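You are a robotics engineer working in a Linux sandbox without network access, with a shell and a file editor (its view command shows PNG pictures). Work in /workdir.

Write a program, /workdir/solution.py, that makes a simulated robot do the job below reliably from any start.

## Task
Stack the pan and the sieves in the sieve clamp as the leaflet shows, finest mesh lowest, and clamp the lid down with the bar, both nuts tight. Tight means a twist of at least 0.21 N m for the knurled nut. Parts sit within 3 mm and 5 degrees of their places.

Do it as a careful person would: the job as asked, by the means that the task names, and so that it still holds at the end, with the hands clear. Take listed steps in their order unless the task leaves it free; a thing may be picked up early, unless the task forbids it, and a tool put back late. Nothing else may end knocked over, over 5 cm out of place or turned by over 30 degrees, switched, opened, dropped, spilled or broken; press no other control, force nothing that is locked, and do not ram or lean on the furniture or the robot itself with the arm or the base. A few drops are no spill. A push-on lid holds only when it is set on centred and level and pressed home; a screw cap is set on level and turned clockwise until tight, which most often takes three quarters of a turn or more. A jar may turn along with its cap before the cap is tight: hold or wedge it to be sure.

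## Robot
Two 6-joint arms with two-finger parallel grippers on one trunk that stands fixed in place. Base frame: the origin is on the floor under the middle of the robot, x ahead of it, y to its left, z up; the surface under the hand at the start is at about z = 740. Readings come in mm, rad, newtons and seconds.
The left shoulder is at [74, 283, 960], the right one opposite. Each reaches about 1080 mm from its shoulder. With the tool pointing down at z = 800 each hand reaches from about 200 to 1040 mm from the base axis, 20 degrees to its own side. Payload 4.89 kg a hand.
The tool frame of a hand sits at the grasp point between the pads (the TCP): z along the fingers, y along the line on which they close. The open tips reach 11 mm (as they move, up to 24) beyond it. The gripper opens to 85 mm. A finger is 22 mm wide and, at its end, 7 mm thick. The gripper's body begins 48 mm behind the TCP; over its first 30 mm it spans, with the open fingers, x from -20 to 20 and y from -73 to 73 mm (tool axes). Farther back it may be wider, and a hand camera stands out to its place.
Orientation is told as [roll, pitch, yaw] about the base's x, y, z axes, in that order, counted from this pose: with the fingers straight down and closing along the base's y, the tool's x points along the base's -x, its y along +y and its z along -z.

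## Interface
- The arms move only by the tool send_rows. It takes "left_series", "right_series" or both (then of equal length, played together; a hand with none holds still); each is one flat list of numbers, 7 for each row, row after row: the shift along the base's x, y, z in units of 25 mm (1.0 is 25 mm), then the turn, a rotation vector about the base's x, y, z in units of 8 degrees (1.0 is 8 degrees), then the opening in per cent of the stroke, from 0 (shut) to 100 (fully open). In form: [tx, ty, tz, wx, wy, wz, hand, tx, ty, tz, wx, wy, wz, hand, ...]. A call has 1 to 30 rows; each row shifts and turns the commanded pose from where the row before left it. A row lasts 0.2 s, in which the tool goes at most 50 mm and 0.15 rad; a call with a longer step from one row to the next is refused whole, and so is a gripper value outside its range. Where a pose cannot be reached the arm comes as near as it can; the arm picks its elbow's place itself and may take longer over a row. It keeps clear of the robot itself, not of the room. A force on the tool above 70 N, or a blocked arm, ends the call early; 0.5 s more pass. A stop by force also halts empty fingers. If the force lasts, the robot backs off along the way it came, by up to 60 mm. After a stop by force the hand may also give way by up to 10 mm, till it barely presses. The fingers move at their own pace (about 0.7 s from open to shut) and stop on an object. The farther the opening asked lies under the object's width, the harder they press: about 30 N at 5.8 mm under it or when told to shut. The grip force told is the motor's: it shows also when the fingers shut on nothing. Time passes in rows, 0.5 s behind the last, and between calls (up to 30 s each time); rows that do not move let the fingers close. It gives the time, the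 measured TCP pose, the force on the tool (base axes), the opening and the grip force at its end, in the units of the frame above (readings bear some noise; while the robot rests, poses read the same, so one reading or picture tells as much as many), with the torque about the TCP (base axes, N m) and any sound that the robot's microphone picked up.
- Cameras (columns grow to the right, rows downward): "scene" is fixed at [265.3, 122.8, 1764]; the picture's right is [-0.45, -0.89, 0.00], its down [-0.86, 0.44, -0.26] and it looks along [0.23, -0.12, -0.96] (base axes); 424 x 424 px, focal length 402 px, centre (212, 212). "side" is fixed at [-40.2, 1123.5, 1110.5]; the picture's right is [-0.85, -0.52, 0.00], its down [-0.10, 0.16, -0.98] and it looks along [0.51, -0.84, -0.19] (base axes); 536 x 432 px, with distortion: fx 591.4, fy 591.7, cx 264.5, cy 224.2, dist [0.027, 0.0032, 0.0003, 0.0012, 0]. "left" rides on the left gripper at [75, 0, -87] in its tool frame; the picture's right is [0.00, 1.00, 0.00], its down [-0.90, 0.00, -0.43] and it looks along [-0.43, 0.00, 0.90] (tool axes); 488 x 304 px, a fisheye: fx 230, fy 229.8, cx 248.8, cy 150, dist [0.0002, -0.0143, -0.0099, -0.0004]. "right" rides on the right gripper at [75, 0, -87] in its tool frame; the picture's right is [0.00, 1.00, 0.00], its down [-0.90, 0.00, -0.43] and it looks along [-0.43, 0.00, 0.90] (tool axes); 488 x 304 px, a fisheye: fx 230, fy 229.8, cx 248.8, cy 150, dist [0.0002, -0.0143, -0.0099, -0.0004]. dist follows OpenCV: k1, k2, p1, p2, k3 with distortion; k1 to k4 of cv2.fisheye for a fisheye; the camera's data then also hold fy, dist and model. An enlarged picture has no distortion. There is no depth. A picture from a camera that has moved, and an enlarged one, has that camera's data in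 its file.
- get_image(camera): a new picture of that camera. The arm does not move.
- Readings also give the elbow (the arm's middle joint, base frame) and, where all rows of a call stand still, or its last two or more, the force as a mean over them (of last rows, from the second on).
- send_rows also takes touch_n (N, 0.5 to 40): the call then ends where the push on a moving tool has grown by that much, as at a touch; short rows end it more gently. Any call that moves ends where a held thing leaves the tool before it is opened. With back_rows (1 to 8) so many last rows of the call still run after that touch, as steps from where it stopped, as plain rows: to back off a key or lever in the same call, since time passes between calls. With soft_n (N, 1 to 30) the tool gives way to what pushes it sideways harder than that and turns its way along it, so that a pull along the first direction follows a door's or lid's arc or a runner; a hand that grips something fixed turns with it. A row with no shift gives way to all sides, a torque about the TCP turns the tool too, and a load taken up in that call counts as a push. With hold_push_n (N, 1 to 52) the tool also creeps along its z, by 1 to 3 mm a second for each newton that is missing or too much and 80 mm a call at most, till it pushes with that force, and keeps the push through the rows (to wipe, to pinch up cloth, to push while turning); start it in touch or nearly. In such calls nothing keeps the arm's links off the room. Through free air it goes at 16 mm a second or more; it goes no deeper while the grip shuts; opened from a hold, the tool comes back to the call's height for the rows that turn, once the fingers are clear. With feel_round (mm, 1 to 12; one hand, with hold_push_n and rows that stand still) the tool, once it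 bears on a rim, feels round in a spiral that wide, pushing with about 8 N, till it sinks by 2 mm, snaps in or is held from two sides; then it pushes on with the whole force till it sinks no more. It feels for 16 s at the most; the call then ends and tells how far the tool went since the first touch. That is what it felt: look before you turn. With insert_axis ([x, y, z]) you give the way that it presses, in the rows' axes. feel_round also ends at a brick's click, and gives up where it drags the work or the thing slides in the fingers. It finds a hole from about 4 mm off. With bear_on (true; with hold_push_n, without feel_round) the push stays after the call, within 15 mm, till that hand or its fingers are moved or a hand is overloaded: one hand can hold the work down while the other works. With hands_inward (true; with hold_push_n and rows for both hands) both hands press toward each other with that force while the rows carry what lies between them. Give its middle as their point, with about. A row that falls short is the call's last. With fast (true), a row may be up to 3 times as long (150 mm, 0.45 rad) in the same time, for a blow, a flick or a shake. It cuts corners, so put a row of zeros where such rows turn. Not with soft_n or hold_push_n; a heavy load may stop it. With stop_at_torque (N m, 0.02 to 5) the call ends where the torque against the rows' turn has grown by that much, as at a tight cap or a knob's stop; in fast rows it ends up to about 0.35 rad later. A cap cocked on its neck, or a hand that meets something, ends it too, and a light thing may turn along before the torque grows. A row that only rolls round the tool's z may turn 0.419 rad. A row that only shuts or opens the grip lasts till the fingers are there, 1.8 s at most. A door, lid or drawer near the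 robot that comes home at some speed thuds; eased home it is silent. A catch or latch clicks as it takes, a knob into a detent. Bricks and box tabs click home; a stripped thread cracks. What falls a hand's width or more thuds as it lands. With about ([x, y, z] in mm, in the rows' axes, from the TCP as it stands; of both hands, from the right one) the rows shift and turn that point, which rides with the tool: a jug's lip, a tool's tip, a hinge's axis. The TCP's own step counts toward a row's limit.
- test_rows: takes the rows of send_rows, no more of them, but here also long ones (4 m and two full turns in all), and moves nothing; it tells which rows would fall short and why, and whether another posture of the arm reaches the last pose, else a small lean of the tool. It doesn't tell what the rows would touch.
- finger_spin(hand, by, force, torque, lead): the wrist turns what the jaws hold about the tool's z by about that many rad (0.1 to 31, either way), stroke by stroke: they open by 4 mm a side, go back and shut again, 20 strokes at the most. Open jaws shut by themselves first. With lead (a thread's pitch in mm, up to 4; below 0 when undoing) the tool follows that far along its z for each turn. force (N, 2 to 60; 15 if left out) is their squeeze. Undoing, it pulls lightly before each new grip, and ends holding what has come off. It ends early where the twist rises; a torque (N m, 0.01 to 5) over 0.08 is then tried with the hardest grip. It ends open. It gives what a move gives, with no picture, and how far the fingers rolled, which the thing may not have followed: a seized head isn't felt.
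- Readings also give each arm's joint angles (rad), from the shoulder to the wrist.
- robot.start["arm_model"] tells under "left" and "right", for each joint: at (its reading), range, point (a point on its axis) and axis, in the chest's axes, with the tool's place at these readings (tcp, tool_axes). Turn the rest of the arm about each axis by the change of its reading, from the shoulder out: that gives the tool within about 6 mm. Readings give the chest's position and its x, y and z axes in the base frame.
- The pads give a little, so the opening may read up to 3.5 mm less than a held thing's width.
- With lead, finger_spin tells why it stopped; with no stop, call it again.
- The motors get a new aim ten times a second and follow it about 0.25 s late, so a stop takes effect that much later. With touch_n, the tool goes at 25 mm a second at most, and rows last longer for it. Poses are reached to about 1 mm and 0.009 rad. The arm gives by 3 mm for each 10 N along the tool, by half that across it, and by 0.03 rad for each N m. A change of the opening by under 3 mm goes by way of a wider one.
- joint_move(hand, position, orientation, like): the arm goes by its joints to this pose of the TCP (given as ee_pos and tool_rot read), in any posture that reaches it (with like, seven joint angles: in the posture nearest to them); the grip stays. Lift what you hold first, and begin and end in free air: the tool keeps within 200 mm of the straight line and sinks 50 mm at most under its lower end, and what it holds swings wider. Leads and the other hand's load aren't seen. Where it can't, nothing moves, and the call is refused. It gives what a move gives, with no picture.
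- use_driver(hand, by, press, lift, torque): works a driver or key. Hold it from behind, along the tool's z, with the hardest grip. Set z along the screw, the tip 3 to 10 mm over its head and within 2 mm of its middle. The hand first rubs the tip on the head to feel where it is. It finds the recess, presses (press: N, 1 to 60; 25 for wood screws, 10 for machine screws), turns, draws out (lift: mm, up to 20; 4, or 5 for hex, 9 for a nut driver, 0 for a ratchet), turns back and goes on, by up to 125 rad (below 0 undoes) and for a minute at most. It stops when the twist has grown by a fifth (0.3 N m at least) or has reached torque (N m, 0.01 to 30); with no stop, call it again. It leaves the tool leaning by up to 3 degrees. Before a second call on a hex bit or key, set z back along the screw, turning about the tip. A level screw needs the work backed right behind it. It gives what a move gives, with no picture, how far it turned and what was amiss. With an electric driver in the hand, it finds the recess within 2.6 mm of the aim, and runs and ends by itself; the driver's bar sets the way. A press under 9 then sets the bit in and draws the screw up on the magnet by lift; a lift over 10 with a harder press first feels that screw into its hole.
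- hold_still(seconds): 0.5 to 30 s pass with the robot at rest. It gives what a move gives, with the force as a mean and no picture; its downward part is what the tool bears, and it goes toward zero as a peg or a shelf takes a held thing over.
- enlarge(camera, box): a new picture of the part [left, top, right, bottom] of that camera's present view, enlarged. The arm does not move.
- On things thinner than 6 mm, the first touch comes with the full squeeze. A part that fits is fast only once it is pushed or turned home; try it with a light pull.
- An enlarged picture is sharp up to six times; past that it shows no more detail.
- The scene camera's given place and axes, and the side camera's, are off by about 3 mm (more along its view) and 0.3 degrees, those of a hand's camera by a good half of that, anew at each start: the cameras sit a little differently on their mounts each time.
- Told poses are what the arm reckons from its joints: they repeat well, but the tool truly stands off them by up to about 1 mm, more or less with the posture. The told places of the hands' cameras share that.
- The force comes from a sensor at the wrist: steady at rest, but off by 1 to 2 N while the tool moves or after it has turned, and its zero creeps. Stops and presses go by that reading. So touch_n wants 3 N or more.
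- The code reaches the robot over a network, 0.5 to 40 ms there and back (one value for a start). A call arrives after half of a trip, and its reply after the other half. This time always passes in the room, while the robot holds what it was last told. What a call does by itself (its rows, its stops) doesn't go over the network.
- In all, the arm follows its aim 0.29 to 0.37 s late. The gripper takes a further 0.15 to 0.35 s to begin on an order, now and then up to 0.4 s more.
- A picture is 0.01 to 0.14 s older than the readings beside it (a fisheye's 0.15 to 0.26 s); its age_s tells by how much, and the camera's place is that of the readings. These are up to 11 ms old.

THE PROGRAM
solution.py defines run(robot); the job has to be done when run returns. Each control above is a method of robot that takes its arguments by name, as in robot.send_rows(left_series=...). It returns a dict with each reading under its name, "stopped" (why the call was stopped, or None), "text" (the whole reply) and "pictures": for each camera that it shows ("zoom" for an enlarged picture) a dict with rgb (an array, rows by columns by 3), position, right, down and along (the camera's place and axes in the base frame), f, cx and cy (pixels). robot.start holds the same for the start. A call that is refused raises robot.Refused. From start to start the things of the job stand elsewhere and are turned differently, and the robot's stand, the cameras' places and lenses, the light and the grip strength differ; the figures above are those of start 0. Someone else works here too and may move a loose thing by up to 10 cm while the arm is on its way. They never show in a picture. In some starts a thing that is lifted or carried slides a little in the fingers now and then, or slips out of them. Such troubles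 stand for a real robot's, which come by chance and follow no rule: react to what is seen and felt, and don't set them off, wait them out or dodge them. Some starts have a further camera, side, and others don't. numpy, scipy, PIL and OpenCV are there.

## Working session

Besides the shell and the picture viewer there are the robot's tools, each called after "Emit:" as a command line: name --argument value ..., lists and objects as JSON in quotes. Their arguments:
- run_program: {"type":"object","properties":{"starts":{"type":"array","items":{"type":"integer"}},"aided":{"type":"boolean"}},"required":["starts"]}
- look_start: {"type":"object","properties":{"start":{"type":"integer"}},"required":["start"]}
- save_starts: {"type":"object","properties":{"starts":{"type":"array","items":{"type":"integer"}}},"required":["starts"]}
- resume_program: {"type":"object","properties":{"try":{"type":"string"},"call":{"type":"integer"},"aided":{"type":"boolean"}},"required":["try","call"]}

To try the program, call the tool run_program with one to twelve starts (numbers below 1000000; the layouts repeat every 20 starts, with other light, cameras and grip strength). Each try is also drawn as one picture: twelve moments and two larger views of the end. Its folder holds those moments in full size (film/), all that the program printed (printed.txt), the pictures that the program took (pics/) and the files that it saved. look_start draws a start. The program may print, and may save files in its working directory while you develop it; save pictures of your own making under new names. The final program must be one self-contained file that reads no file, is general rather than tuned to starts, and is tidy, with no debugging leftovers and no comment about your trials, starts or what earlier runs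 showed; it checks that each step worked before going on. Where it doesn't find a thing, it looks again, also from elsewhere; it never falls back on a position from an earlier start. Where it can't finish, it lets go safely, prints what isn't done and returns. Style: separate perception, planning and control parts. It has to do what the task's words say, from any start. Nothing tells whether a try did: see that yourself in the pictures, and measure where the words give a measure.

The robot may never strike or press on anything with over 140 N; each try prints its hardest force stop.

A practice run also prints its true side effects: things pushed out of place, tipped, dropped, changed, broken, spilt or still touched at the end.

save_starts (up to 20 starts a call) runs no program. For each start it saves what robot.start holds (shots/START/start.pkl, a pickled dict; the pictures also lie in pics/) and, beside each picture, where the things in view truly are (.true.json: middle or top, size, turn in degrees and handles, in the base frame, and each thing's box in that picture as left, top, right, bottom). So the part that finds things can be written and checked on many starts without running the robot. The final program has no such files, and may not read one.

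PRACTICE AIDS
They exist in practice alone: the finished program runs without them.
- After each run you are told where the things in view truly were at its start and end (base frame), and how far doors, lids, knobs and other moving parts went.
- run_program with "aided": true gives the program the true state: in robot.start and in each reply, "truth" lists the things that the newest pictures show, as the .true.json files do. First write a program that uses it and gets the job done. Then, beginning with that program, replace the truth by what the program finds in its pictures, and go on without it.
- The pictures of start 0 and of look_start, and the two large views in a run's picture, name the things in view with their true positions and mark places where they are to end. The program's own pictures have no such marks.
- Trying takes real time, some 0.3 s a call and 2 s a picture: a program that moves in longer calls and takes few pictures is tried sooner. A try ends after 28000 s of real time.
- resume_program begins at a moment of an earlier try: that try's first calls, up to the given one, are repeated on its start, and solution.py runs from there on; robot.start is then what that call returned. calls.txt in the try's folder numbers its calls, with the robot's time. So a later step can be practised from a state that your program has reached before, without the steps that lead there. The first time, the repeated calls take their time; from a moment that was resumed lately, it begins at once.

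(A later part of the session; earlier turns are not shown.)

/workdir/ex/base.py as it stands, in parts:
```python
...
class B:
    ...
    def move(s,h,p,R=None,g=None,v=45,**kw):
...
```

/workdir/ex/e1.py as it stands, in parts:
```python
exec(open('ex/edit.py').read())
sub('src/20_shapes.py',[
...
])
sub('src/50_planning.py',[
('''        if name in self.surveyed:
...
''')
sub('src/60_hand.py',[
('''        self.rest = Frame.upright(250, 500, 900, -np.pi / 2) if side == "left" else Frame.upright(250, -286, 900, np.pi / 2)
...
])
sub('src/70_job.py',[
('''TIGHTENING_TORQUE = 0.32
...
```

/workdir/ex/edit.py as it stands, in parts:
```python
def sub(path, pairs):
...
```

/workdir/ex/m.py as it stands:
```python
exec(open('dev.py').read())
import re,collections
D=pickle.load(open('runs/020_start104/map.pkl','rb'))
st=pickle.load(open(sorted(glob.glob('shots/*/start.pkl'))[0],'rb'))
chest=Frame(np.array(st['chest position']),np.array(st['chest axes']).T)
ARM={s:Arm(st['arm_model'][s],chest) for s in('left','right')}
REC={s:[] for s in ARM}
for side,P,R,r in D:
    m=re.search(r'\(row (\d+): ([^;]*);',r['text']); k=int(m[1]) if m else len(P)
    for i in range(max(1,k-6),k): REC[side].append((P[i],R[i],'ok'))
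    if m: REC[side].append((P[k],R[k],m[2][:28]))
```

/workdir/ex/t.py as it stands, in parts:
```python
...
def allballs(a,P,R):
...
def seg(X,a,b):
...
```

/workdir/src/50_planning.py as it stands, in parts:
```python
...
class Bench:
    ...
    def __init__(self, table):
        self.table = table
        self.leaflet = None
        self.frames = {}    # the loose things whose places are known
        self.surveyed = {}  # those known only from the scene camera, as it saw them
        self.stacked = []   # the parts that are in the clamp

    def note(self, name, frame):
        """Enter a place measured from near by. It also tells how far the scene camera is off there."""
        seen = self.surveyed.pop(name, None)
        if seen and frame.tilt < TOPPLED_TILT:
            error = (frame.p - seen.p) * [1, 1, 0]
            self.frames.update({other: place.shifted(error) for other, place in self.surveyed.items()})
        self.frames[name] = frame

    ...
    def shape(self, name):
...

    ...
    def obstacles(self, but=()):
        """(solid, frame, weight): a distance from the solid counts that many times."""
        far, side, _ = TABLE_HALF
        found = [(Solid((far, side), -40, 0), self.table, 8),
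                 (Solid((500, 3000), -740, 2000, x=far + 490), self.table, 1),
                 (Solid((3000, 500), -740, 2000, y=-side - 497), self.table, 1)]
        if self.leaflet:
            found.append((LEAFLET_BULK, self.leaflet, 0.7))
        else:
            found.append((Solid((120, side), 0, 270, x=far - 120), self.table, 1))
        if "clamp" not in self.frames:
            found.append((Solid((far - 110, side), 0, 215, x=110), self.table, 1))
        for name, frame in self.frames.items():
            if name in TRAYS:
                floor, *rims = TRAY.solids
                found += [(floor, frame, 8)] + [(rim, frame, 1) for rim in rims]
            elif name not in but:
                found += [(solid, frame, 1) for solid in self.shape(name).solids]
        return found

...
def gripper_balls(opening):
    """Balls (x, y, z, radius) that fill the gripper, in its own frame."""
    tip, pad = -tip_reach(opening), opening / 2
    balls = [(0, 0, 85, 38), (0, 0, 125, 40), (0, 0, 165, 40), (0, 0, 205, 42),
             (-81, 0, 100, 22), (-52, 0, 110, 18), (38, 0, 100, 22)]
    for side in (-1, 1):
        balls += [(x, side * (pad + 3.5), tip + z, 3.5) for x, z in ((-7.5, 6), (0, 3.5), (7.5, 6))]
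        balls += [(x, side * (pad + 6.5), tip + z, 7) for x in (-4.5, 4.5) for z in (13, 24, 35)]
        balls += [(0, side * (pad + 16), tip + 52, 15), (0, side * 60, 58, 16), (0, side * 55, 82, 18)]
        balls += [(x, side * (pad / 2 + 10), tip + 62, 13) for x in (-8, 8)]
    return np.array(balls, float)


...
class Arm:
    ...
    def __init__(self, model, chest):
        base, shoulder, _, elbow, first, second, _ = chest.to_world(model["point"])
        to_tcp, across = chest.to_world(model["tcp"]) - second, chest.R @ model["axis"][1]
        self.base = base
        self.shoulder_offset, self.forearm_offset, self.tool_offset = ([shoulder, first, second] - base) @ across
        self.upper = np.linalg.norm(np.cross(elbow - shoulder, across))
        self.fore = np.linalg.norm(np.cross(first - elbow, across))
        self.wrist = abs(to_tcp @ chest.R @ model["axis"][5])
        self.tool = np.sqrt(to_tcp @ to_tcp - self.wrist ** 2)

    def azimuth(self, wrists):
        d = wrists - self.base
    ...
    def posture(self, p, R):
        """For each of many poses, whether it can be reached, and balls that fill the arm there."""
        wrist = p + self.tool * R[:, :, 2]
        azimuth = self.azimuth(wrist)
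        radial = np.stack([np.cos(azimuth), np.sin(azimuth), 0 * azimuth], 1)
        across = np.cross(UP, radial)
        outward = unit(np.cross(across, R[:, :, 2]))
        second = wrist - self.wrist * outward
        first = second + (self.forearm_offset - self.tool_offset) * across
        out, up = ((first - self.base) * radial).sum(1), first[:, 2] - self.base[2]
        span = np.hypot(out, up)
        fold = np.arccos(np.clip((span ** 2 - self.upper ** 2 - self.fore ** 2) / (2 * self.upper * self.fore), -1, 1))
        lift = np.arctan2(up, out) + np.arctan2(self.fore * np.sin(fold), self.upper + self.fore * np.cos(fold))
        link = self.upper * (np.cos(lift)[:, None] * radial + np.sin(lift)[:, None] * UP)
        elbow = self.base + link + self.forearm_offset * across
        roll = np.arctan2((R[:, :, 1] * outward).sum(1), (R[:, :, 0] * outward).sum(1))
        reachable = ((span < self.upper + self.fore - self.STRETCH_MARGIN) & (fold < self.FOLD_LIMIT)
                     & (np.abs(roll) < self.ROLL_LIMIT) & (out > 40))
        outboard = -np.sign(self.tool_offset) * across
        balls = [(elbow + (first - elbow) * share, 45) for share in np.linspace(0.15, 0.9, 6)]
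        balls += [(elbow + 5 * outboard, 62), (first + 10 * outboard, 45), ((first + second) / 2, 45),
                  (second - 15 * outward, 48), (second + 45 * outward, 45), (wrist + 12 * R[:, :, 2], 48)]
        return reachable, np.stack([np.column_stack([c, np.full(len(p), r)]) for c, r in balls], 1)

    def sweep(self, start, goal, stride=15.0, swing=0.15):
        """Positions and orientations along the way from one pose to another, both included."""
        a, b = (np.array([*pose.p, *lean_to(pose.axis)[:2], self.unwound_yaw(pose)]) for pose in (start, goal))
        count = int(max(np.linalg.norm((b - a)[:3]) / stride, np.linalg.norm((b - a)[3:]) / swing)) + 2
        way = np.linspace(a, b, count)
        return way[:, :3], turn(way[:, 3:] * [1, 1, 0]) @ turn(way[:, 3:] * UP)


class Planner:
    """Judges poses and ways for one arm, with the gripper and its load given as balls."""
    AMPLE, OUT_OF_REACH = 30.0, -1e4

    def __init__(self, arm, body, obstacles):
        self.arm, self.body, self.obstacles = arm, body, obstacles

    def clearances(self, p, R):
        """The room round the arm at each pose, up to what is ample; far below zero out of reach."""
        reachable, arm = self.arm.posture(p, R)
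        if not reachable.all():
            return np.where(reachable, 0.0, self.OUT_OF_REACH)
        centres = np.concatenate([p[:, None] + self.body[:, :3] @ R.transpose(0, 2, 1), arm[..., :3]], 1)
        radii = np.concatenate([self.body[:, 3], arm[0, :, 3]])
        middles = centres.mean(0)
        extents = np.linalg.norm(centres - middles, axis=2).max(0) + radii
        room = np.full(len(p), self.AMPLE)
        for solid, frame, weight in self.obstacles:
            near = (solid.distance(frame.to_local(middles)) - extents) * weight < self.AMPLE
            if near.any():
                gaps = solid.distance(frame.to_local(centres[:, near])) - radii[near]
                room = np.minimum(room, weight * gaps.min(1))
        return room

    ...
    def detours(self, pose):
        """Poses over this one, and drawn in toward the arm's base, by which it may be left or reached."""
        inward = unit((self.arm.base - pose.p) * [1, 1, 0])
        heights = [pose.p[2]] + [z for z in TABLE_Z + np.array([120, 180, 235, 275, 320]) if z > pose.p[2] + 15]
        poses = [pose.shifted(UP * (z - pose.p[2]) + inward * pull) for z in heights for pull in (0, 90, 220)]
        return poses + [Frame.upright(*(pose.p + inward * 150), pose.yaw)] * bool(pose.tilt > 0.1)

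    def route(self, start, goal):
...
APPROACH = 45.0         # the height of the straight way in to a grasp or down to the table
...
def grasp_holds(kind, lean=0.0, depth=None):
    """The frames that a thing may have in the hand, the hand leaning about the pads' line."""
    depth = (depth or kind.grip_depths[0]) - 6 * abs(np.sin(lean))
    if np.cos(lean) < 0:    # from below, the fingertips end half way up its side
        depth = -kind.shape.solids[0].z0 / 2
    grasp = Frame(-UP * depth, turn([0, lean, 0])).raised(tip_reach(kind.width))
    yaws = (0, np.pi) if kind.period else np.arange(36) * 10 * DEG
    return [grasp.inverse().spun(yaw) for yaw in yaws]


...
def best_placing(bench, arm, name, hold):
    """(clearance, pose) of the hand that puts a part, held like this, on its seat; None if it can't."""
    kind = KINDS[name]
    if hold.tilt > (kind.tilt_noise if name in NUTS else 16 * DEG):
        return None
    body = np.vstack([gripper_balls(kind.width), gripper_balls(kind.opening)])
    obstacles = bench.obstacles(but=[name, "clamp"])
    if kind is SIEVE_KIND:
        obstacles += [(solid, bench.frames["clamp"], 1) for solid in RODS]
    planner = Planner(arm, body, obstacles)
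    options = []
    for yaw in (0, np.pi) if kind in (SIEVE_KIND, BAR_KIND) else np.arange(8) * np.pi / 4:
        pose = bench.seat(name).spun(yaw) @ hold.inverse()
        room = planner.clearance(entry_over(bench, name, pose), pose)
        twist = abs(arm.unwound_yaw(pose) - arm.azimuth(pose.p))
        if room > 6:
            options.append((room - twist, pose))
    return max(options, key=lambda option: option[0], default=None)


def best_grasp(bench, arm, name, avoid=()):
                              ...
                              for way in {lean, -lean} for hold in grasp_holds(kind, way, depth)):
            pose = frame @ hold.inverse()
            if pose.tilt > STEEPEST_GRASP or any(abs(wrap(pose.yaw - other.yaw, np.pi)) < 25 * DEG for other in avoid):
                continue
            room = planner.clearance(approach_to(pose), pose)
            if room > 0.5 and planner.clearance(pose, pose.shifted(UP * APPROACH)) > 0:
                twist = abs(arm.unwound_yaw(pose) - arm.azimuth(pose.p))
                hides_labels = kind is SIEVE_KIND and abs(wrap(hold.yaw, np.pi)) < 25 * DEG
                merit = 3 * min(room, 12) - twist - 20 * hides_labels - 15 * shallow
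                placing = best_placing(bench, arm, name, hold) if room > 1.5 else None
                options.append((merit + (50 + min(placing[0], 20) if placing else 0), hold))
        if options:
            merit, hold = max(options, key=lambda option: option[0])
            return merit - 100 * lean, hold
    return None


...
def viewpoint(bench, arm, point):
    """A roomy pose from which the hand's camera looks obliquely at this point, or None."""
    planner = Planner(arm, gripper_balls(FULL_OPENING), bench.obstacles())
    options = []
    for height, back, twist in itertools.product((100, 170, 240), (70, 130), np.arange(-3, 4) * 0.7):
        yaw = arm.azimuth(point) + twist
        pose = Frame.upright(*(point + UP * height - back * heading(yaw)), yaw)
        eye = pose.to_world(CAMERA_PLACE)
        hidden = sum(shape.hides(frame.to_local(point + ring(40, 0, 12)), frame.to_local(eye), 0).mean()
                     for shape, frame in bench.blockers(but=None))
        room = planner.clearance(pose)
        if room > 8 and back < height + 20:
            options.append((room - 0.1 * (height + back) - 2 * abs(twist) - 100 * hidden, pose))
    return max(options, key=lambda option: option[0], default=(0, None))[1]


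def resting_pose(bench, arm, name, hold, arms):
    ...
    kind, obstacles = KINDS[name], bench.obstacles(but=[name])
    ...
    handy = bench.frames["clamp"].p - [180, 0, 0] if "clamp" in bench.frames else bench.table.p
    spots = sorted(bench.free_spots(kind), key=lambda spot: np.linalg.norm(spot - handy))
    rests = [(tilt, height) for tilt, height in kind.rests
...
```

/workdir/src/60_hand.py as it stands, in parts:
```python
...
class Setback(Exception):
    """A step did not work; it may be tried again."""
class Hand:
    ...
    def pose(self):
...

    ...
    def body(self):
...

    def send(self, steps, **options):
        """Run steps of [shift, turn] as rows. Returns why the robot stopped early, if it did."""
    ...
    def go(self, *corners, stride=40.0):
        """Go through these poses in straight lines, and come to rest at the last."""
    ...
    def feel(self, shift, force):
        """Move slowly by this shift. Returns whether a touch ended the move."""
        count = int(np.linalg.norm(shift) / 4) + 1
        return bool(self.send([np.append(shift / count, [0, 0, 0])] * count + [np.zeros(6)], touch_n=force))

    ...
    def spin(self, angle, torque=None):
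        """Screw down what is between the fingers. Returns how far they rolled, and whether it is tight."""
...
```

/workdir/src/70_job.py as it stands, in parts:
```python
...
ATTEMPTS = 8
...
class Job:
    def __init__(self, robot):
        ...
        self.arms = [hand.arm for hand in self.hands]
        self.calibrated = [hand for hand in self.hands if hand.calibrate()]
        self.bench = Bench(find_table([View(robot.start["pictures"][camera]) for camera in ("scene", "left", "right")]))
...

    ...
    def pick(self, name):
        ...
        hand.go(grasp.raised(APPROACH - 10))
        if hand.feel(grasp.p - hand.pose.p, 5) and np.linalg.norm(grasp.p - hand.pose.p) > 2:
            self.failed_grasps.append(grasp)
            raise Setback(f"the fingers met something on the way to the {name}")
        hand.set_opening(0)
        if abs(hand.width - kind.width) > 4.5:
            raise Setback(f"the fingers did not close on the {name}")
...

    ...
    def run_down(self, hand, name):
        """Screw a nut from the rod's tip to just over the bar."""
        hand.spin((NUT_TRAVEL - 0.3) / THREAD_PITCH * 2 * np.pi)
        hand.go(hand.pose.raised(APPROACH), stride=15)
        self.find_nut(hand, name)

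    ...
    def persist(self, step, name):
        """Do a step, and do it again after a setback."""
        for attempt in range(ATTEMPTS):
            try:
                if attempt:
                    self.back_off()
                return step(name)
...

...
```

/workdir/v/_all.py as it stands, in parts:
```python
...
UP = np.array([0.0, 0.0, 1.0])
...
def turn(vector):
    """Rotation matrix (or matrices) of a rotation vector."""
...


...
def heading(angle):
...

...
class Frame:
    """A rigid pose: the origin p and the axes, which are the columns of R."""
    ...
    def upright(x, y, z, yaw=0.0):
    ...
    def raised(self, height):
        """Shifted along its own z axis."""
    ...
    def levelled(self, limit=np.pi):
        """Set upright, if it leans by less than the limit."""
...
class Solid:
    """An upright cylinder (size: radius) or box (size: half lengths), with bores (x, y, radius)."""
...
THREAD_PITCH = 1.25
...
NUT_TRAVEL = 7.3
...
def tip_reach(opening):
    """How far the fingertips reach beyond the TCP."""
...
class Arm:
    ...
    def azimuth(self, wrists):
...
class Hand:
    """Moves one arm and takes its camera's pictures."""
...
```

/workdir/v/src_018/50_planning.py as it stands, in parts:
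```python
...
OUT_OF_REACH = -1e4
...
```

```bash
cd /workdir && cat >> ex/t.py <<'E'
print('--------')
for s,a in ARM.items():
    o=[k for k in ARM if k!=s][0]; b=ARM[o]; r=Hand.RESTS[o]
    _,ob,og=allballs(b,r.p[None],r.R[None]); az=b.azimuth(r.raised(b.tool).p); across=heading(az+np.pi/2)
    sh=b.base+b.shoulder_offset*across; el=ob[0,6,:3]+(b.shoulder_offset-b.forearm_offset)*across
    print(o,'rest sh',seg(np.concatenate([og,ob[:,7:]],1),b.base[None],sh[None]).min(),sh,el)
    O=np.vstack([ob[0],og[0],[[*(sh+(el-sh)*t),65] for t in np.linspace(0,1,6)]])
    P=np.array([x[0] for x in REC[s]]);R=np.array([x[1] for x in REC[s]]);why=np.array([x[2] for x in REC[s]])
    ok,balls,g=allballs(a,P,R); X=np.concatenate([g,balls],1)
    d=(np.linalg.norm(X[:,:,None,:3]-O[:,:3],axis=-1)-X[:,:,None,3]-O[:,3]).reshape(len(P),-1)
    m=ok&np.char.endswith(why,'other'); good=(why=='ok')&ok
    print(s,'ok',np.sort(d[good].min(1))[:20]); print(' bad',sorted((int(d[i].min()),int(d[i].argmin()//len(O)),int(d[i].argmin()%len(O))) for i in np.nonzero(m)[0]),len(G),len(O))
E
python3 ex/t.py | sed -n '/^------/,$p' | cut -c1-1200
```

```text
--------
right rest sh 113.68445742063514 [  60. -282.  960.] [-216. -287. 1283.]
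left ok [-37. -30. -28. -28. -27. -25. -25. -23. -22. -22. -20. -20. -19. -19. -17. -17. -15. -15. -14. -14.]
 bad [(-40, 32, 13), (-38, 1, 18), (-38, 20, 13), (-30, 2, 18), (-29, 4, 14), (-29, 46, 10), (-28, 3, 18), (-28, 46, 11), (-26, 46, 14), (-26, 46, 15), (-24, 2, 12), (-24, 46, 9), (-24, 46, 10), (-23, 31, 14), (-23, 46, 15), (-23, 46, 18), (-22, 4, 15), (-22, 46, 11), (-21, 4, 27), (-21, 46, 11), (-21, 46, 30), (-20, 3, 11), (-20, 46, 14), (-20, 46, 18), (-18, 0, 18), (-17, 31, 14), (-17, 46, 11), (-16, 2, 11), (-16, 4, 10), (-15, 4, 11), (-15, 18, 13), (-15, 45, 11), (-14, 2, 29), (-14, 46, 18), (-11, 44, 11), (-10, 46, 14), (-10, 46, 18), (-9, 46, 14), (-8, 4, 10), (-7, 32, 11), (-7, 46, 18), (-6, 28, 18), (-4, 17, 14)] 35 53
left rest sh 107.78753387174172 [183. 358. 960.] [  33.   71. 1235.]
right ok [-8. -8. -7. -6. -4. -1. -1. -1.  1.  2.  4.  7.  9.  9. 11. 12. 13. 14. 14. 15.]
 bad [(-28, 46, 49), (-26, 46, 49), (-23, 4, 50), (-22, 46, 50), (-20, 4, 48), (-20, 30, 49), (-18, 46, 49), (-15, 44, 50), (-13, 46, 48), (-7, 46, 48), (-5, 31, 50), (-5, 32, 49), (-4, 45, 50), (-3, 18, 50), (-2, 32, 48), (-2, 45, 50), (-2, 46, 49), (0, 31, 48), (2, 44, 50), (3, 32, 48), (4, 4, 50), (4, 31, 48), (8, 32, 48), (9, 16, 48), (13, 4, 49), (13, 4, 50), (15, 30, 47), (16, 4, 50), (16, 4, 50), (16, 44, 52), (17, 44, 51), (19, 46, 52), (23, 4, 50), (26, 6, 50), (26, 44, 51), (26, 45, 52), (30, 4, 49), (30, 6, 47), (30, 44, 52), (31, 44, 51), (33, 46, 47), (34, 4, 50), (34, 45, 51), (39, 44, 52), (40, 46, 51), (41, 46, 9), (46, 2, 47), (50, 45, 48), (53, 44, 49), (53, 44, 49), (89, 41, 52), (96, 41, 52), (111, 41, 52), (113, 41, 52), (115, 44, 48), (117, 41, 52), (126, 41, 52), (130, 45, 9), (140, 44, 49), (146, 41, 52), (148, 4, 48), (150, 16, 48), (170, 44, 48)] 35 53
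```

```bash
cd /workdir && cat ex/p2.py && cat > ex/e2.py <<'E'
exec(open('ex/edit.py').read())
sub('src/50_planning.py',[
('''        self.stacked = []   # the parts that are in the clamp

''','''        self.stacked = []   # the parts that are in the clamp
        self.setbacks = 0   # in the step that is under way
        self.rng = np.random.default_rng(0)

    def whim(self):
        """A random merit that grows with the setbacks, so that a step is not tried again in the same way."""
        return 3 * self.setbacks * self.rng.normal()

'''),
('''                 (Solid((500, 3000), -740''','''                 (Solid((168, 600), 0, 800), Frame.upright(0, 0, 0), 2),    # the robot's stand
                 (Solid((500, 3000), -740'''),
('''        balls += [(x, side * (pad + 3.5), tip + z, 3.5) for x, z in ((-7.5, 6), (0, 3.5), (7.5, 6))]
''','''        balls += [(x, side * (pad + 3.5), tip + 3.5, 3.5) for x in (-8, 0, 8)]
'''),
('''        self.tool = np.sqrt(to_tcp @ to_tcp - self.wrist ** 2)
''','''        self.tool = np.sqrt(to_tcp @ to_tcp - self.wrist ** 2)
        self.neighbour = []     # the other arm at rest, as obstacles
'''),
('''        """For each of many poses, whether it can be reached, and balls that fill the arm there."""
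''','''        """For each of many poses, whether it can be reached, and balls that fill the arm from the shoulder on."""
'''),
('''        balls = [(elbow + (first - elbow) * share, 45) for share in np.linspace(0.15, 0.9, 6)]
        balls += [(elbow + 5 * outboard, 62), (first''','''        balls = [(self.base + self.shoulder_offset * across + link * share, 65) for share in (0, 0.33, 0.67, 1)]
        balls += [(elbow + (first - elbow) * share, 45) for share in np.linspace(0.15, 0.9, 6)]
        balls += [(elbow + 5 * outboard, 62), (first'''),
('''    def sweep(self''','''    def as_obstacles(self, pose):
        """What the other arm has to keep off while this one is at a pose."""
        balls = self.posture(pose.p[None], pose.R[None])[1][0]
        links = [(Solid(radius + 20, -radius - 20, radius + 20), Frame(np.array(centre)), 1) for *centre, radius in balls[:4]]
        return links + [(Solid((45, 70), -10, 290), pose, 1)]

    def sweep(self'''),
('''    AMPLE, OUT_OF_REACH = 30.0, -1e4
''','''    AMPLE, OUT_OF_REACH, SHOULDER_RADIUS = 30.0, -1e4, 92.0
'''),
('''self.arm, self.body, self.obstacles = arm, body, obstacles''','''self.arm, self.body, self.obstacles = arm, body, obstacles + arm.neighbour'''),
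('''        centres = np.concatenate([p[:, None] + self.body[:, :3] @ R.transpose(0, 2, 1), arm[..., :3]], 1)
''','''        hand = p[:, None] + self.body[:, :3] @ R.transpose(0, 2, 1)
        room = np.full(len(p), self.AMPLE)
        for joint in (self.arm.base, arm[:, :1, :3]):
            gaps = np.linalg.norm(hand - joint, axis=2) - self.body[:, 3] - self.SHOULDER_RADIUS
            room = np.minimum(room, gaps.min(1))
        centres = np.concatenate([hand, arm[..., :3]], 1)
'''),
('''        room = np.full(len(p), self.AMPLE)
        for solid, frame, weight in self.obstacles:''','''        for solid, frame, weight in self.obstacles:'''),
('''        """Poses over this one, and drawn in toward the arm's base, by which it may be left or reached."""
''','''        """Poses over this one, and nearer to or farther from the arm's base, by which it may be left or reached."""
'''),
('''for z in heights for pull in (0, 90, 220)]
        return poses + [Frame.upright(*(pose.p + inward * 150), pose.yaw)] * bool(pose.tilt > 0.1)
''','''for z in heights for pull in (0, 90, 220, -140)]
        return poses + [via.levelled() for via in poses if pose.tilt > 0.1]
'''),
('''    depth = (depth or kind.grip_depths[0]) - 6 * abs(np.sin(lean))
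    if np.cos(lean) < 0:    # from below, the fingertips end half way up its side
        depth = -kind.shape.solids[0].z0 / 2
    grasp = Frame(-UP * depth, turn([0, lean, 0])).raised(tip_reach(kind.width))
''','''    depth, aside = (depth or kind.grip_depths[0]) - 6 * abs(np.sin(lean)), -5.6 * np.sin(lean)
    if np.cos(lean) < 0:    # it lies on its top, and only a corner of each pad gets down beside it
        depth, aside = 4.2, 10.6 * np.sin(lean)
    grasp = Frame(-UP * depth, turn([0, lean, 0])) @ Frame.upright(aside, 0, tip_reach(kind.width))
'''),
('''20 * hides_labels - 15 * shallow
''','''20 * hides_labels - 15 * shallow + bench.whim()
'''),
('''2 * abs(twist) - 100 * hidden, pose))''','''2 * abs(twist) - 100 * hidden + bench.whim(), pose))'''),
('''np.linalg.norm(spot - handy))''','''np.linalg.norm(spot - handy) + 5 * bench.whim())'''),
('''options.append((room - twist, pose))''','''options.append((room - twist, pose))'''),
])
sub('src/70_job.py',[
('''        self.calibrated = [''','''        for hand, other in zip(self.hands, self.hands[::-1]):
            hand.arm.neighbour = other.arm.as_obstacles(other.rest)
        self.calibrated = ['''),
('''        if hand.feel(grasp.p - hand.pose.p, 5) and np.linalg.norm(grasp.p - hand.pose.p) > 2:
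            self.failed_grasps.append(grasp)
            raise Setback(f"the fingers met something on the way to the {name}")
''','''        hand.feel(grasp.p - hand.pose.p, 5)
        if np.linalg.norm(grasp.p - hand.pose.p) > 2.5:
            self.failed_grasps.append(grasp)
            raise Setback(f"the fingers did not get down round the {name}")
'''),
('''        hand.spin((NUT_TRAVEL - 0.3) / THREAD_PITCH * 2 * np.pi)
        hand.go(hand.pose.raised(APPROACH), stride=15)
''','''        over = hand.pose.raised(APPROACH - NUT_TRAVEL)
        hand.spin((NUT_TRAVEL - 0.3) / THREAD_PITCH * 2 * np.pi)
        hand.go(hand.pose.raised(APPROACH), over, stride=15)
'''),
('''        for attempt in range(ATTEMPTS):
            try:
''','''        for attempt in range(ATTEMPTS):
            self.bench.setbacks = attempt
            try:
'''),
])
sub('src/60_hand.py',[
('''        """Move slowly by this shift. Returns whether a touch ended the move."""''','''        """Move slowly by this shift, or until the hand touches something with this force."""'''),
('''return bool(self.send([np.append(shift / count, [0, 0, 0])] * count + [np.zeros(6)], touch_n=force))''','''self.send([np.append(shift / count, [0, 0, 0])] * count + [np.zeros(6)], touch_n=force)'''),
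])
E
python3 ex/p2.py > v/p2_old.txt 2>&1; python3 ex/e2.py; sed -i 's/bench.obstacles()\[1:\]/XX/' /dev/null; tail -25 v/p2_old.txt | cut -c1-200
```

```text
exec(open('ex/p1.py').read().split("if __name__")[0])
from multiprocessing import Pool
cv2.setNumThreads(1)
D=pickle.load(open('shots/6/start.pkl','rb')); A=arms(D)
def one(s):
    S=load(s); T=truth(s-100); t0=time.time()
    tb=find_table([View(S[i]) for i in (4,1,3)]); B=Bench(tb); B.leaflet=find_leaflet(View(S[4]),tb)
    for n in KINDS:
        t=T[names.get(n,n)]; z=t['foot_top_z'][0] if not t['tilt'] else t['centre'][2]-t['size'][2]/2
        B.frames[n]=Frame.upright(*t['centre'][:2],z+KINDS[n].height,wrap(t['yaw']*DEG+(n in TRAYS)*np.pi/2,np.pi))
    out=[]
    for n in PARTS:
        r=[g for a in A.values() if (g:=best_grasp(B,a,n))]
        if r:
            m,h=max(r,key=lambda g:g[0]); out.append(f'{m:.0f}'+('s' if abs(h.p[2]-grasp_holds(KINDS[n])[0].p[2])>1 else '')+('L' if h.tilt>.05 else ''))
        else: out.append('---')
        B.frames.pop(n); B.stacked.append(n)
    return f'{s} '+' '.join(f'{o:>5}' for o in out)+' t %.1f'%(time.time()-t0)
print('\n'.join(Pool(2).map(one,range(100,120))))
"""
Traceback (most recent call last):
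  File "/workdir/ex/p2.py", line 6, in one
    S=load(s); T=truth(s-100); t0=time.time()
  File "<string>", line 16, in load
FileNotFoundError: [Errno 2] No such file or directory: '/workdir/runs/019_start100/shots.pkl'
"""

The above exception was the direct cause of the following exception:

Traceback (most recent call last):
  File "/workdir/ex/p2.py", line 19, in <module>
    print('\n'.join(Pool(2).map(one,range(100,120))))
                    ~~~~~~~~~~~^^^^^^^^^^^^^^^^^^^^
FileNotFoundError: [Errno 2] No such file or directory: '/workdir/runs/019_start100/shots.pkl'sed: couldn't edit /dev/null: not a regular file
```

```bash
cd /workdir && ls && ls runs && cat build.sh && wc -l src/*.py && cat ex/p2.py
```

```text
__pycache__
build.sh
dev.py
ex
pics
runs
sheet.py
shots
solution.py
src
start0
truth.py
v
002_start15
003_start15
004_start15
005_start0
006_start6
007_start6
008_start6
009_start6
010_start6
011_start0
011_start13
011_start17
011_start3
011_start4
011_start9
012_start100
012_start101
012_start102
012_start103
012_start104
012_start105
012_start106
012_start107
012_start108
012_start109
013_start110
013_start111
013_start112
013_start113
013_start114
013_start115
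013_start116
013_start117
013_start118
013_start119
014_start120
015_start120
016_start121
016_start122
016_start123
016_start124
017_start121
017_start122
017_start125
017_start126
017_start127
017_start128
017_start129
017_start130
017_start131
017_start132
017_start133
017_start135
018_start121
018_start134
018_start136
018_start137
018_start138
018_start139
018_start140
018_start143
018_start144
018_start146
018_start152
018_start153
019_start100
019_start104
019_start109
020_start104
#!/bin/bash
# build.sh [dev [mode [probe]]]
cd /workdir; cat src/*.py > solution.py; [ "$1" = dev ] && sed "s/^#MODE#/MODE='${2:-plain}'; PROBE=${3:-False}/" ex/hooks.py >> solution.py; python3 -m py_compile solution.py && wc -l solution.py
  208 src/10_geometry.py
  139 src/20_shapes.py
  212 src/30_fit.py
  143 src/40_survey.py
  395 src/50_planning.py
  158 src/60_hand.py
  423 src/70_job.py
 1678 total
exec(open('ex/p1.py').read().split("if __name__")[0])
from multiprocessing import Pool
cv2.setNumThreads(1)
D=pickle.load(open('shots/6/start.pkl','rb')); A=arms(D)
def one(s):
    S=load(s); T=truth(s-100); t0=time.time()
    tb=find_table([View(S[i]) for i in (4,1,3)]); B=Bench(tb); B.leaflet=find_leaflet(View(S[4]),tb)
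    for n in KINDS:
        t=T[names.get(n,n)]; z=t['foot_top_z'][0] if not t['tilt'] else t['centre'][2]-t['size'][2]/2
        B.frames[n]=Frame.upright(*t['centre'][:2],z+KINDS[n].height,wrap(t['yaw']*DEG+(n in TRAYS)*np.pi/2,np.pi))
    out=[]
    for n in PARTS:
        r=[g for a in A.values() if (g:=best_grasp(B,a,n))]
        if r:
            m,h=max(r,key=lambda g:g[0]); out.append(f'{m:.0f}'+('s' if abs(h.p[2]-grasp_holds(KINDS[n])[0].p[2])>1 else '')+('L' if h.tilt>.05 else ''))
        else: out.append('---')
        B.frames.pop(n); B.stacked.append(n)
    return f'{s} '+' '.join(f'{o:>5}' for o in out)+' t %.1f'%(time.time()-t0)
print('\n'.join(Pool(2).map(one,range(100,120))))
```

```bash
cd /workdir && cat src/10_geometry.py src/20_shapes.py
```

```text
import copy
import itertools
from dataclasses import dataclass, field, replace

import cv2
import numpy as np
from scipy.optimize import linear_sum_assignment
from scipy.spatial.transform import Rotation

# ======================================================================================
# Geometry (mm and rad throughout)
# ======================================================================================

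UP = np.array([0.0, 0.0, 1.0])
DEG = np.pi / 180


def turn(vector):
    """Rotation matrix (or matrices) of a rotation vector."""
    return Rotation.from_rotvec(vector).as_matrix()


def unit(vector):
    return vector / np.maximum(np.linalg.norm(vector, axis=-1, keepdims=True), 1e-9)


def wrap(angle, period=2 * np.pi):
    return (angle + period / 2) % period - period / 2


def heading(angle):
    return np.array([np.cos(angle), np.sin(angle), 0.0])


def lean_to(axis):
    """The level rotation vector that takes the vertical to this axis."""
    pivot = np.cross(UP, axis)
    if np.linalg.norm(pivot) < 1e-9:
        return np.array([0.0 if axis[2] > 0 else np.pi, 0.0, 0.0])
    return unit(pivot) * np.arccos(np.clip(axis[2], -1, 1))


@dataclass
class Frame:
    """A rigid pose: the origin p and the axes, which are the columns of R."""
    p: np.ndarray
    R: np.ndarray = field(default_factory=lambda: np.eye(3))

    @staticmethod
    def upright(x, y, z, yaw=0.0):
        return Frame(np.array([x, y, z], float), turn(UP * yaw))

    def __matmul__(self, other):
        return Frame(self.p + self.R @ other.p, self.R @ other.R)

    def inverse(self):
        return Frame(-self.R.T @ self.p, self.R.T)

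    def to_world(self, points):
        return self.p + np.asarray(points, float) @ self.R.T

    def to_local(self, points):
        return (np.asarray(points, float) - self.p) @ self.R

    def shifted(self, offset):
        return Frame(self.p + offset, self.R)

    def nudged(self, step):
        """Shifted by step[:3] and turned about its origin by step[3:], in world axes."""
        return Frame(self.p + step[:3], turn(step[3:]) @ self.R)

    def spun(self, angle):
        """Turned about its own z axis."""
        return Frame(self.p, self.R @ turn(UP * angle))

    def raised(self, height):
        """Shifted along its own z axis."""
        return self.shifted(self.axis * height)

    def levelled(self, limit=np.pi):
        """Set upright, if it leans by less than the limit."""
        return Frame.upright(*self.p, self.yaw) if self.tilt <= limit else self

    def unrolled(self, limit):
        """Rolled about its own x axis until its y axis is level, if that takes less than the limit."""
        roll = np.arctan2(self.R[2, 1], self.R[2, 2])
        return Frame(self.p, self.R @ turn([-roll, 0, 0])) if abs(roll) <= limit else self

    def step_to(self, other):
        """The step by which this frame is nudged onto another."""
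        return np.concatenate([other.p - self.p, Rotation.from_matrix(other.R @ self.R.T).as_rotvec()])

    @property
    def axis(self):
        return self.R[:, 2]

    @property
    def tilt(self):
        return np.arccos(np.clip(self.R[2, 2], -1, 1))

    @property
    def yaw(self):
        level = turn(-lean_to(self.axis)) @ self.R
        return np.arctan2(level[1, 0], level[0, 0])


@dataclass
class Solid:
    """An upright cylinder (size: radius) or box (size: half lengths), with bores (x, y, radius)."""
    size: object
    z0: float
    z1: float
    x: float = 0.0
    y: float = 0.0
    bores: tuple = ()

    def distance(self, points):
        """Signed distance from the solid, its bores filled."""
        d = points - [self.x, self.y, (self.z0 + self.z1) / 2]
        along = np.abs(d[..., 2]) - (self.z1 - self.z0) / 2
        if np.isscalar(self.size):
            q = np.stack([np.hypot(d[..., 0], d[..., 1]) - self.size, along], -1)
        else:
            q = np.concatenate([np.abs(d[..., :2]) - self.size, along[..., None]], -1)
        return np.linalg.norm(np.maximum(q, 0), axis=-1) + np.minimum(q.max(-1), 0)

    def hides(self, points, eye, grow):
        """Which points are hidden from the eye by this solid, grown by that much all round."""
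        start = points - [self.x, self.y, 0]
        length = np.linalg.norm(eye - points, axis=1)
        way = (eye - points) / length[:, None]

        def slab(i, low, high):
            rate = np.where(np.abs(way[:, i]) < 1e-9, 1e-9, way[:, i])
            a, b = (low - start[:, i]) / rate, (high - start[:, i]) / rate
            return np.minimum(a, b), np.maximum(a, b)

        def tube(x, y, radius):
            s = start[:, :2] - [x, y]
            a = np.maximum((way[:, :2] ** 2).sum(1), 1e-9)
            b = (s * way[:, :2]).sum(1)
            root = np.sqrt(np.maximum(b * b - a * ((s * s).sum(1) - radius ** 2), 0))
            return (-b - root) / a, (-b + root) / a

        spans = [(0 * length, length), slab(2, self.z0 - grow, self.z1 + grow)]
        if np.isscalar(self.size):
            spans.append(tube(0, 0, self.size + grow))
        else:
            spans += [slab(i, -half - grow, half + grow) for i, half in enumerate(self.size)]
        low, high = np.max([s[0] for s in spans], 0), np.min([s[1] for s in spans], 0)
        inside = np.maximum(high - low, 0)
        for x, y, radius in self.bores:
            a, b = tube(x, y, radius - grow)
            inside -= np.maximum(np.minimum(high, b) - np.maximum(low, a), 0)
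        return inside > 0.05


@dataclass
class Shape:
    """A thing's solids, and the edges by which it is recognised."""
    solids: list
    circles: list = ()     # (x, y, z, radius), level
    lines: list = ()       # (from, to)
    walls: list = ()       # (x, y, z0, z1, radius): upright cylinders, seen by their outlines
    spacing: float = 3.0

    def edges(self, eye):
        """Points on the edges that can be seen from the eye, and the edges' directions there."""
        lines = [np.array(line, float) for line in self.lines]
        for x, y, z0, z1, radius in self.walls:
            reach = np.hypot(eye[0] - x, eye[1] - y)
            if reach > radius + 1:
                for side in (-1, 1):
                    angle = np.arctan2(eye[1] - y, eye[0] - x) + side * np.arccos(radius / reach)
                    foot = [x, y, 0] + radius * heading(angle)
                    lines.append(np.array([foot + UP * z0, foot + UP * z1]))
        points, ways = [], []
        for a, b in lines:
            n = max(1, int(np.linalg.norm(b - a) / self.spacing))
            points.append(a + np.outer((np.arange(n) + 0.5) / n, b - a))
            ways.append(np.tile(unit(b - a), (n, 1)))
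        for x, y, z, radius in self.circles:
            spokes = ring(1.0, 0.0, max(16, int(2 * np.pi * radius / self.spacing)))
            points.append([x, y, z] + radius * spokes)
            ways.append(np.cross(UP, spokes))
        points, ways = np.vstack(points), np.vstack(ways)
        seen = ~self.hides(points, eye, -0.3)
        return points[seen], ways[seen]

    def hides(self, points, eye, grow):
        hidden = np.zeros(len(points), bool)
        for solid in self.solids:
            hidden |= solid.hides(points, eye, grow)
        return hidden


def outline(half_x, half_y, z):
    """The four sides of a level rectangle."""
    corners = [(half_x, half_y, z), (-half_x, half_y, z), (-half_x, -half_y, z), (half_x, -half_y, z)]
    return list(zip(corners, corners[1:] + corners[:1]))


def ring(radius, z, count):
    """Points evenly spread round a level circle."""
    angles = np.linspace(0, 2 * np.pi, count, endpoint=False)
    return np.stack([radius * np.cos(angles), radius * np.sin(angles), np.full(count, z)], 1)


# ======================================================================================
# The things of the job. A thing's frame lies in the middle of its top face.
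# ======================================================================================

TABLE_Z = 740.0
TABLE_HALF = np.array([430.0, 625.0, 0.0])
TRAY_FLOOR, PLATE_HEIGHT = 4.0, 18.0
ROD_X, ROD_HEIGHT = 62.0, 188.0
THREAD_PITCH = 1.25

SIEVE = Shape(
    [Solid(38, -22, 0, bores=((0, 0, 35),)), Solid(34.5, -28, -22)],
    circles=[(0, 0, 0, 38), (0, 0, 0, 35), (0, 0, -22, 38), (0, 0, -28, 34.5)],
    walls=[(0, 0, -22, 0, 38)])
LID = Shape(
    [Solid(38, -3, 0), Solid(34.5, -9, -3), Solid(8, 0, 25)],
    circles=[(0, 0, 0, 38), (0, 0, -3, 38), (0, 0, 25, 8)],
    walls=[(0, 0, 2, 25, 8)])
BAR_HOLES = ((-ROD_X, 0, 5.25), (0, 0, 10), (ROD_X, 0, 5.25))
BAR = Shape(
    [Solid((76, 15), -12, 0, bores=BAR_HOLES)],
    circles=[(x, y, 0, radius) for x, y, radius in BAR_HOLES],
    lines=outline(76, 15, 0) + outline(76, 15, -12))
NUT = Shape(
    [Solid(15, -11, 0, bores=((0, 0, 4.3),)), Solid(9, -17, -11)],
    circles=[(0, 0, 0, 15), (0, 0, -11, 15), (0, 0, 0, 4.3), (0, 0, -17, 9), (0, 0, -17, 5.4)],
    walls=[(0, 0, -11, 0, 15)], spacing=1.5)
RODS = [Solid(4, 0, ROD_HEIGHT, x=side * ROD_X) for side in (-1, 1)]
CLAMP = Shape(
    [Solid((85, 58), -14, 0), Solid(40, 0, 5.5, bores=((0, 0, 35),)), *RODS],
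    circles=[(0, 0, 5.5, 40), (0, 0, 5.5, 35)],
    lines=outline(85, 58, 0) + outline(85, 58, -14),
    walls=[(side * ROD_X, 0, 10, 168, 4) for side in (-1, 1)], spacing=4)
ROD_TIP = Shape(
    [Solid(3.1, -3, 0), Solid(4, -40, -3)],
    circles=[(0, 0, 0, 3.1), (0, 0, -3, 4)],
    walls=[(0, 0, -13, -3, 4)], spacing=0.7)
ROD_TIP_IN_BAR = replace(ROD_TIP, circles=[*ROD_TIP.circles, (0, 0, -14, 5.25)])
TRAY = Shape(
    [Solid((165, 122.5), -11, -7)]
    + [Solid((165, 2), -7, 0, y=side * 120.5) for side in (-1, 1)]
    + [Solid((2, 122.5), -7, 0, x=side * 163) for side in (-1, 1)]
    + [Solid((18, 5), -7, 2, x=-119, y=side * 36) for side in (-1, 1)],
    lines=outline(160.5, 118, 0), spacing=8)
TABLE = Shape([], lines=outline(*TABLE_HALF), spacing=4)

# The leaflet's frame lies in its sheet, in the middle of the lower edge, with x up the sheet.
LEAFLET_LEAN = turn([0, -60 * DEG, 0])
LEAFLET = Shape(
    [Solid((150, 210), -3, 0, x=150)],
    lines=[((x, -210, 0), (x, 210, 0)) for x in (0, 95, 182, 269, 300)]
    + [((0, y, 0), (300, y, 0)) for y in (-210, 210)]
    + [((95, y, 0), (269, y, 0)) for y in (-121, -40, 40, 121)], spacing=10)
LEAFLET_BULK = Solid((150, 210), -70, 0, x=150)


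@dataclass(eq=False)
class Kind:
    """What is alike for things of one shape."""
    shape: Shape
    height: float                # of the frame over the thing's underside
    radius: float                # of a sphere that holds the thing
    patches: np.ndarray          # points on its surface at which its colour is read
    period: float = 0.0          # of its look as it is turned; 0 if it is round
    width: float = 0.0           # between the pads
    opening: float = 0.0         # of the fingers round it
    grip_depths: tuple = ()      # of the fingertips under the frame, the best first
    tilt_noise: float = 0.0      # a measured tilt under this counts as none
    least_support: float = 0.55  # of a fit in the scene camera's pictures
    toppled: tuple = ()          # (tilt, height of the frame) of the other ways in which it can lie

    @property
    def rests(self):
        return ((0.0, self.height), *self.toppled)


TOPPLED_TILT = 30 * DEG
SIEVE_KIND = Kind(SIEVE, 28, 46, ring(36.5, 0, 48), width=76, opening=85, grip_depths=(19, 13),
                  tilt_noise=1.5 * DEG, toppled=((90 * DEG, 38), (180 * DEG, 0)))
LID_KIND = Kind(LID, 9, 44, ring(34, 0, 24), width=16, opening=36, grip_depths=(-4,), tilt_noise=2.5 * DEG)
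BAR_KIND = Kind(BAR, 12, 80, np.array([(x, y, 0) for x in (-45, -30, 30, 45) for y in (-7, 0, 7)]),
                period=np.pi, width=30, opening=40, grip_depths=(10, 7), tilt_noise=0.7 * DEG)
NUT_KIND = Kind(NUT, 17, 24, ring(10, 0, 16), width=30, opening=40, grip_depths=(13, 8),
                tilt_noise=4 * DEG, toppled=((45 * DEG, 18.4), (90 * DEG, 15), (180 * DEG, 0)))
CLAMP_KIND = Kind(CLAMP, PLATE_HEIGHT, 110, ring(1, 0, 24) * [78, 52, 0], period=np.pi, least_support=0.42)
TRAY_KIND = Kind(TRAY, 11, 210, np.array([(x, y, -7) for x in range(-140, 141, 40) for y in (-100, 0, 100)]),
                 period=np.pi)

SIEVES = ("pan", "purple sieve", "blue sieve", "green sieve", "yellow sieve", "orange sieve", "red sieve")
NUTS = ("first nut", "second nut")
TRAYS = ("first tray", "second tray")
PARTS = (*SIEVES, "lid", "bar", *NUTS)
KINDS = {"clamp": CLAMP_KIND, **dict.fromkeys(SIEVES, SIEVE_KIND), "lid": LID_KIND, "bar": BAR_KIND,
         **dict.fromkeys(NUTS, NUT_KIND), **dict.fromkeys(TRAYS, TRAY_KIND)}

# Hue in degrees (None for grey) and log brightness, both against the table.
COLOURS = {"pan": (None, -0.9), "purple sieve": (-65, -0.55), "blue sieve": (-113, -0.55),
           "green sieve": (171, -0.55), "yellow sieve": (81, -0.3), "orange sieve": (57, -0.45),
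           "red sieve": (31, -0.6), "lid": (None, 0.1), "bar": (None, -0.05), "clamp": (-140, -0.65),
           **dict.fromkeys(NUTS, (76, -0.5)), **dict.fromkeys(TRAYS, (None, -0.33))}

# Where the parts sit over the clamp's plate. A nut's seat is on the rod's tip, before it is turned.
NEST_DEPTH, NEST_PLAY = 6.0, 0.4
BAR_TOP = 175.0
NUT_TRAVEL = 7.3
SEATS = {**{name: Frame.upright(0, 0, 28 + 22 * level) for level, name in enumerate(SIEVES)},
         "lid": Frame.upright(0, 0, BAR_TOP - 12), "bar": Frame.upright(0, 0, BAR_TOP),
         **{name: Frame.upright(side * ROD_X, 0, BAR_TOP + 17 + NUT_TRAVEL) for name, side in zip(NUTS, (1, -1))}}
LABEL_SPAN = 52 * DEG   # a sieve has two labels, on its +y and its -y side

# ======================================================================================
# The gripper. Its frame lies at the TCP, with z back along the fingers and the camera at -x.
# ======================================================================================

FULL_OPENING = 85.0
CAMERA_PLACE = np.array([-75.0, 0.0, 87.0])
OPEN_FINGERS = Shape([], spacing=1.0, lines=[
    [(x, side * y, z) for x, y, z in line] for side in (-1, 1) for line in (
        [(11, 42.6, 25.5), (11, 42.6, -4)], [(5, 42.6, -10.9), (-5, 42.6, -10.9)],
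        [(-11, 44, 25.5), (-11, 44, -5)], [(-11, 49.1, 25.5), (-11, 49.1, -3)],
        [(-11, 44.5, 26.55), (-11, 48.6, 26.55)],
        [(-10.25, 14.6, 48.6), (-10.25, 7.86, 48.6)], [(-10.25, 7.86, 48.6), (-10.25, 0, 50.7)])])


def tip_reach(opening):
    """How far the fingertips reach beyond the TCP."""
    return np.interp(opening, [0, 16, 30, 45, 60, 76, 85], [24, 24, 23.2, 21.6, 18.8, 14.5, 11])


def gripper_shape(opening):
    """What of the gripper can hide things from its own camera."""
    tip, solids = -tip_reach(opening), [Solid((12, 16), 48, 60), Solid(37.5, 67, 200)]
    for side in (-1, 1):
        solids += [Solid((11, 3.5), tip, tip + 38, y=side * (opening / 2 + 3.5)),
                   Solid((8, 5), tip + 6, tip + 50, y=side * (opening / 2 + 11)),
                   Solid((20, 25), tip + 44, 93, y=side * (opening / 4 + 30))]
    return Shape(solids)
```

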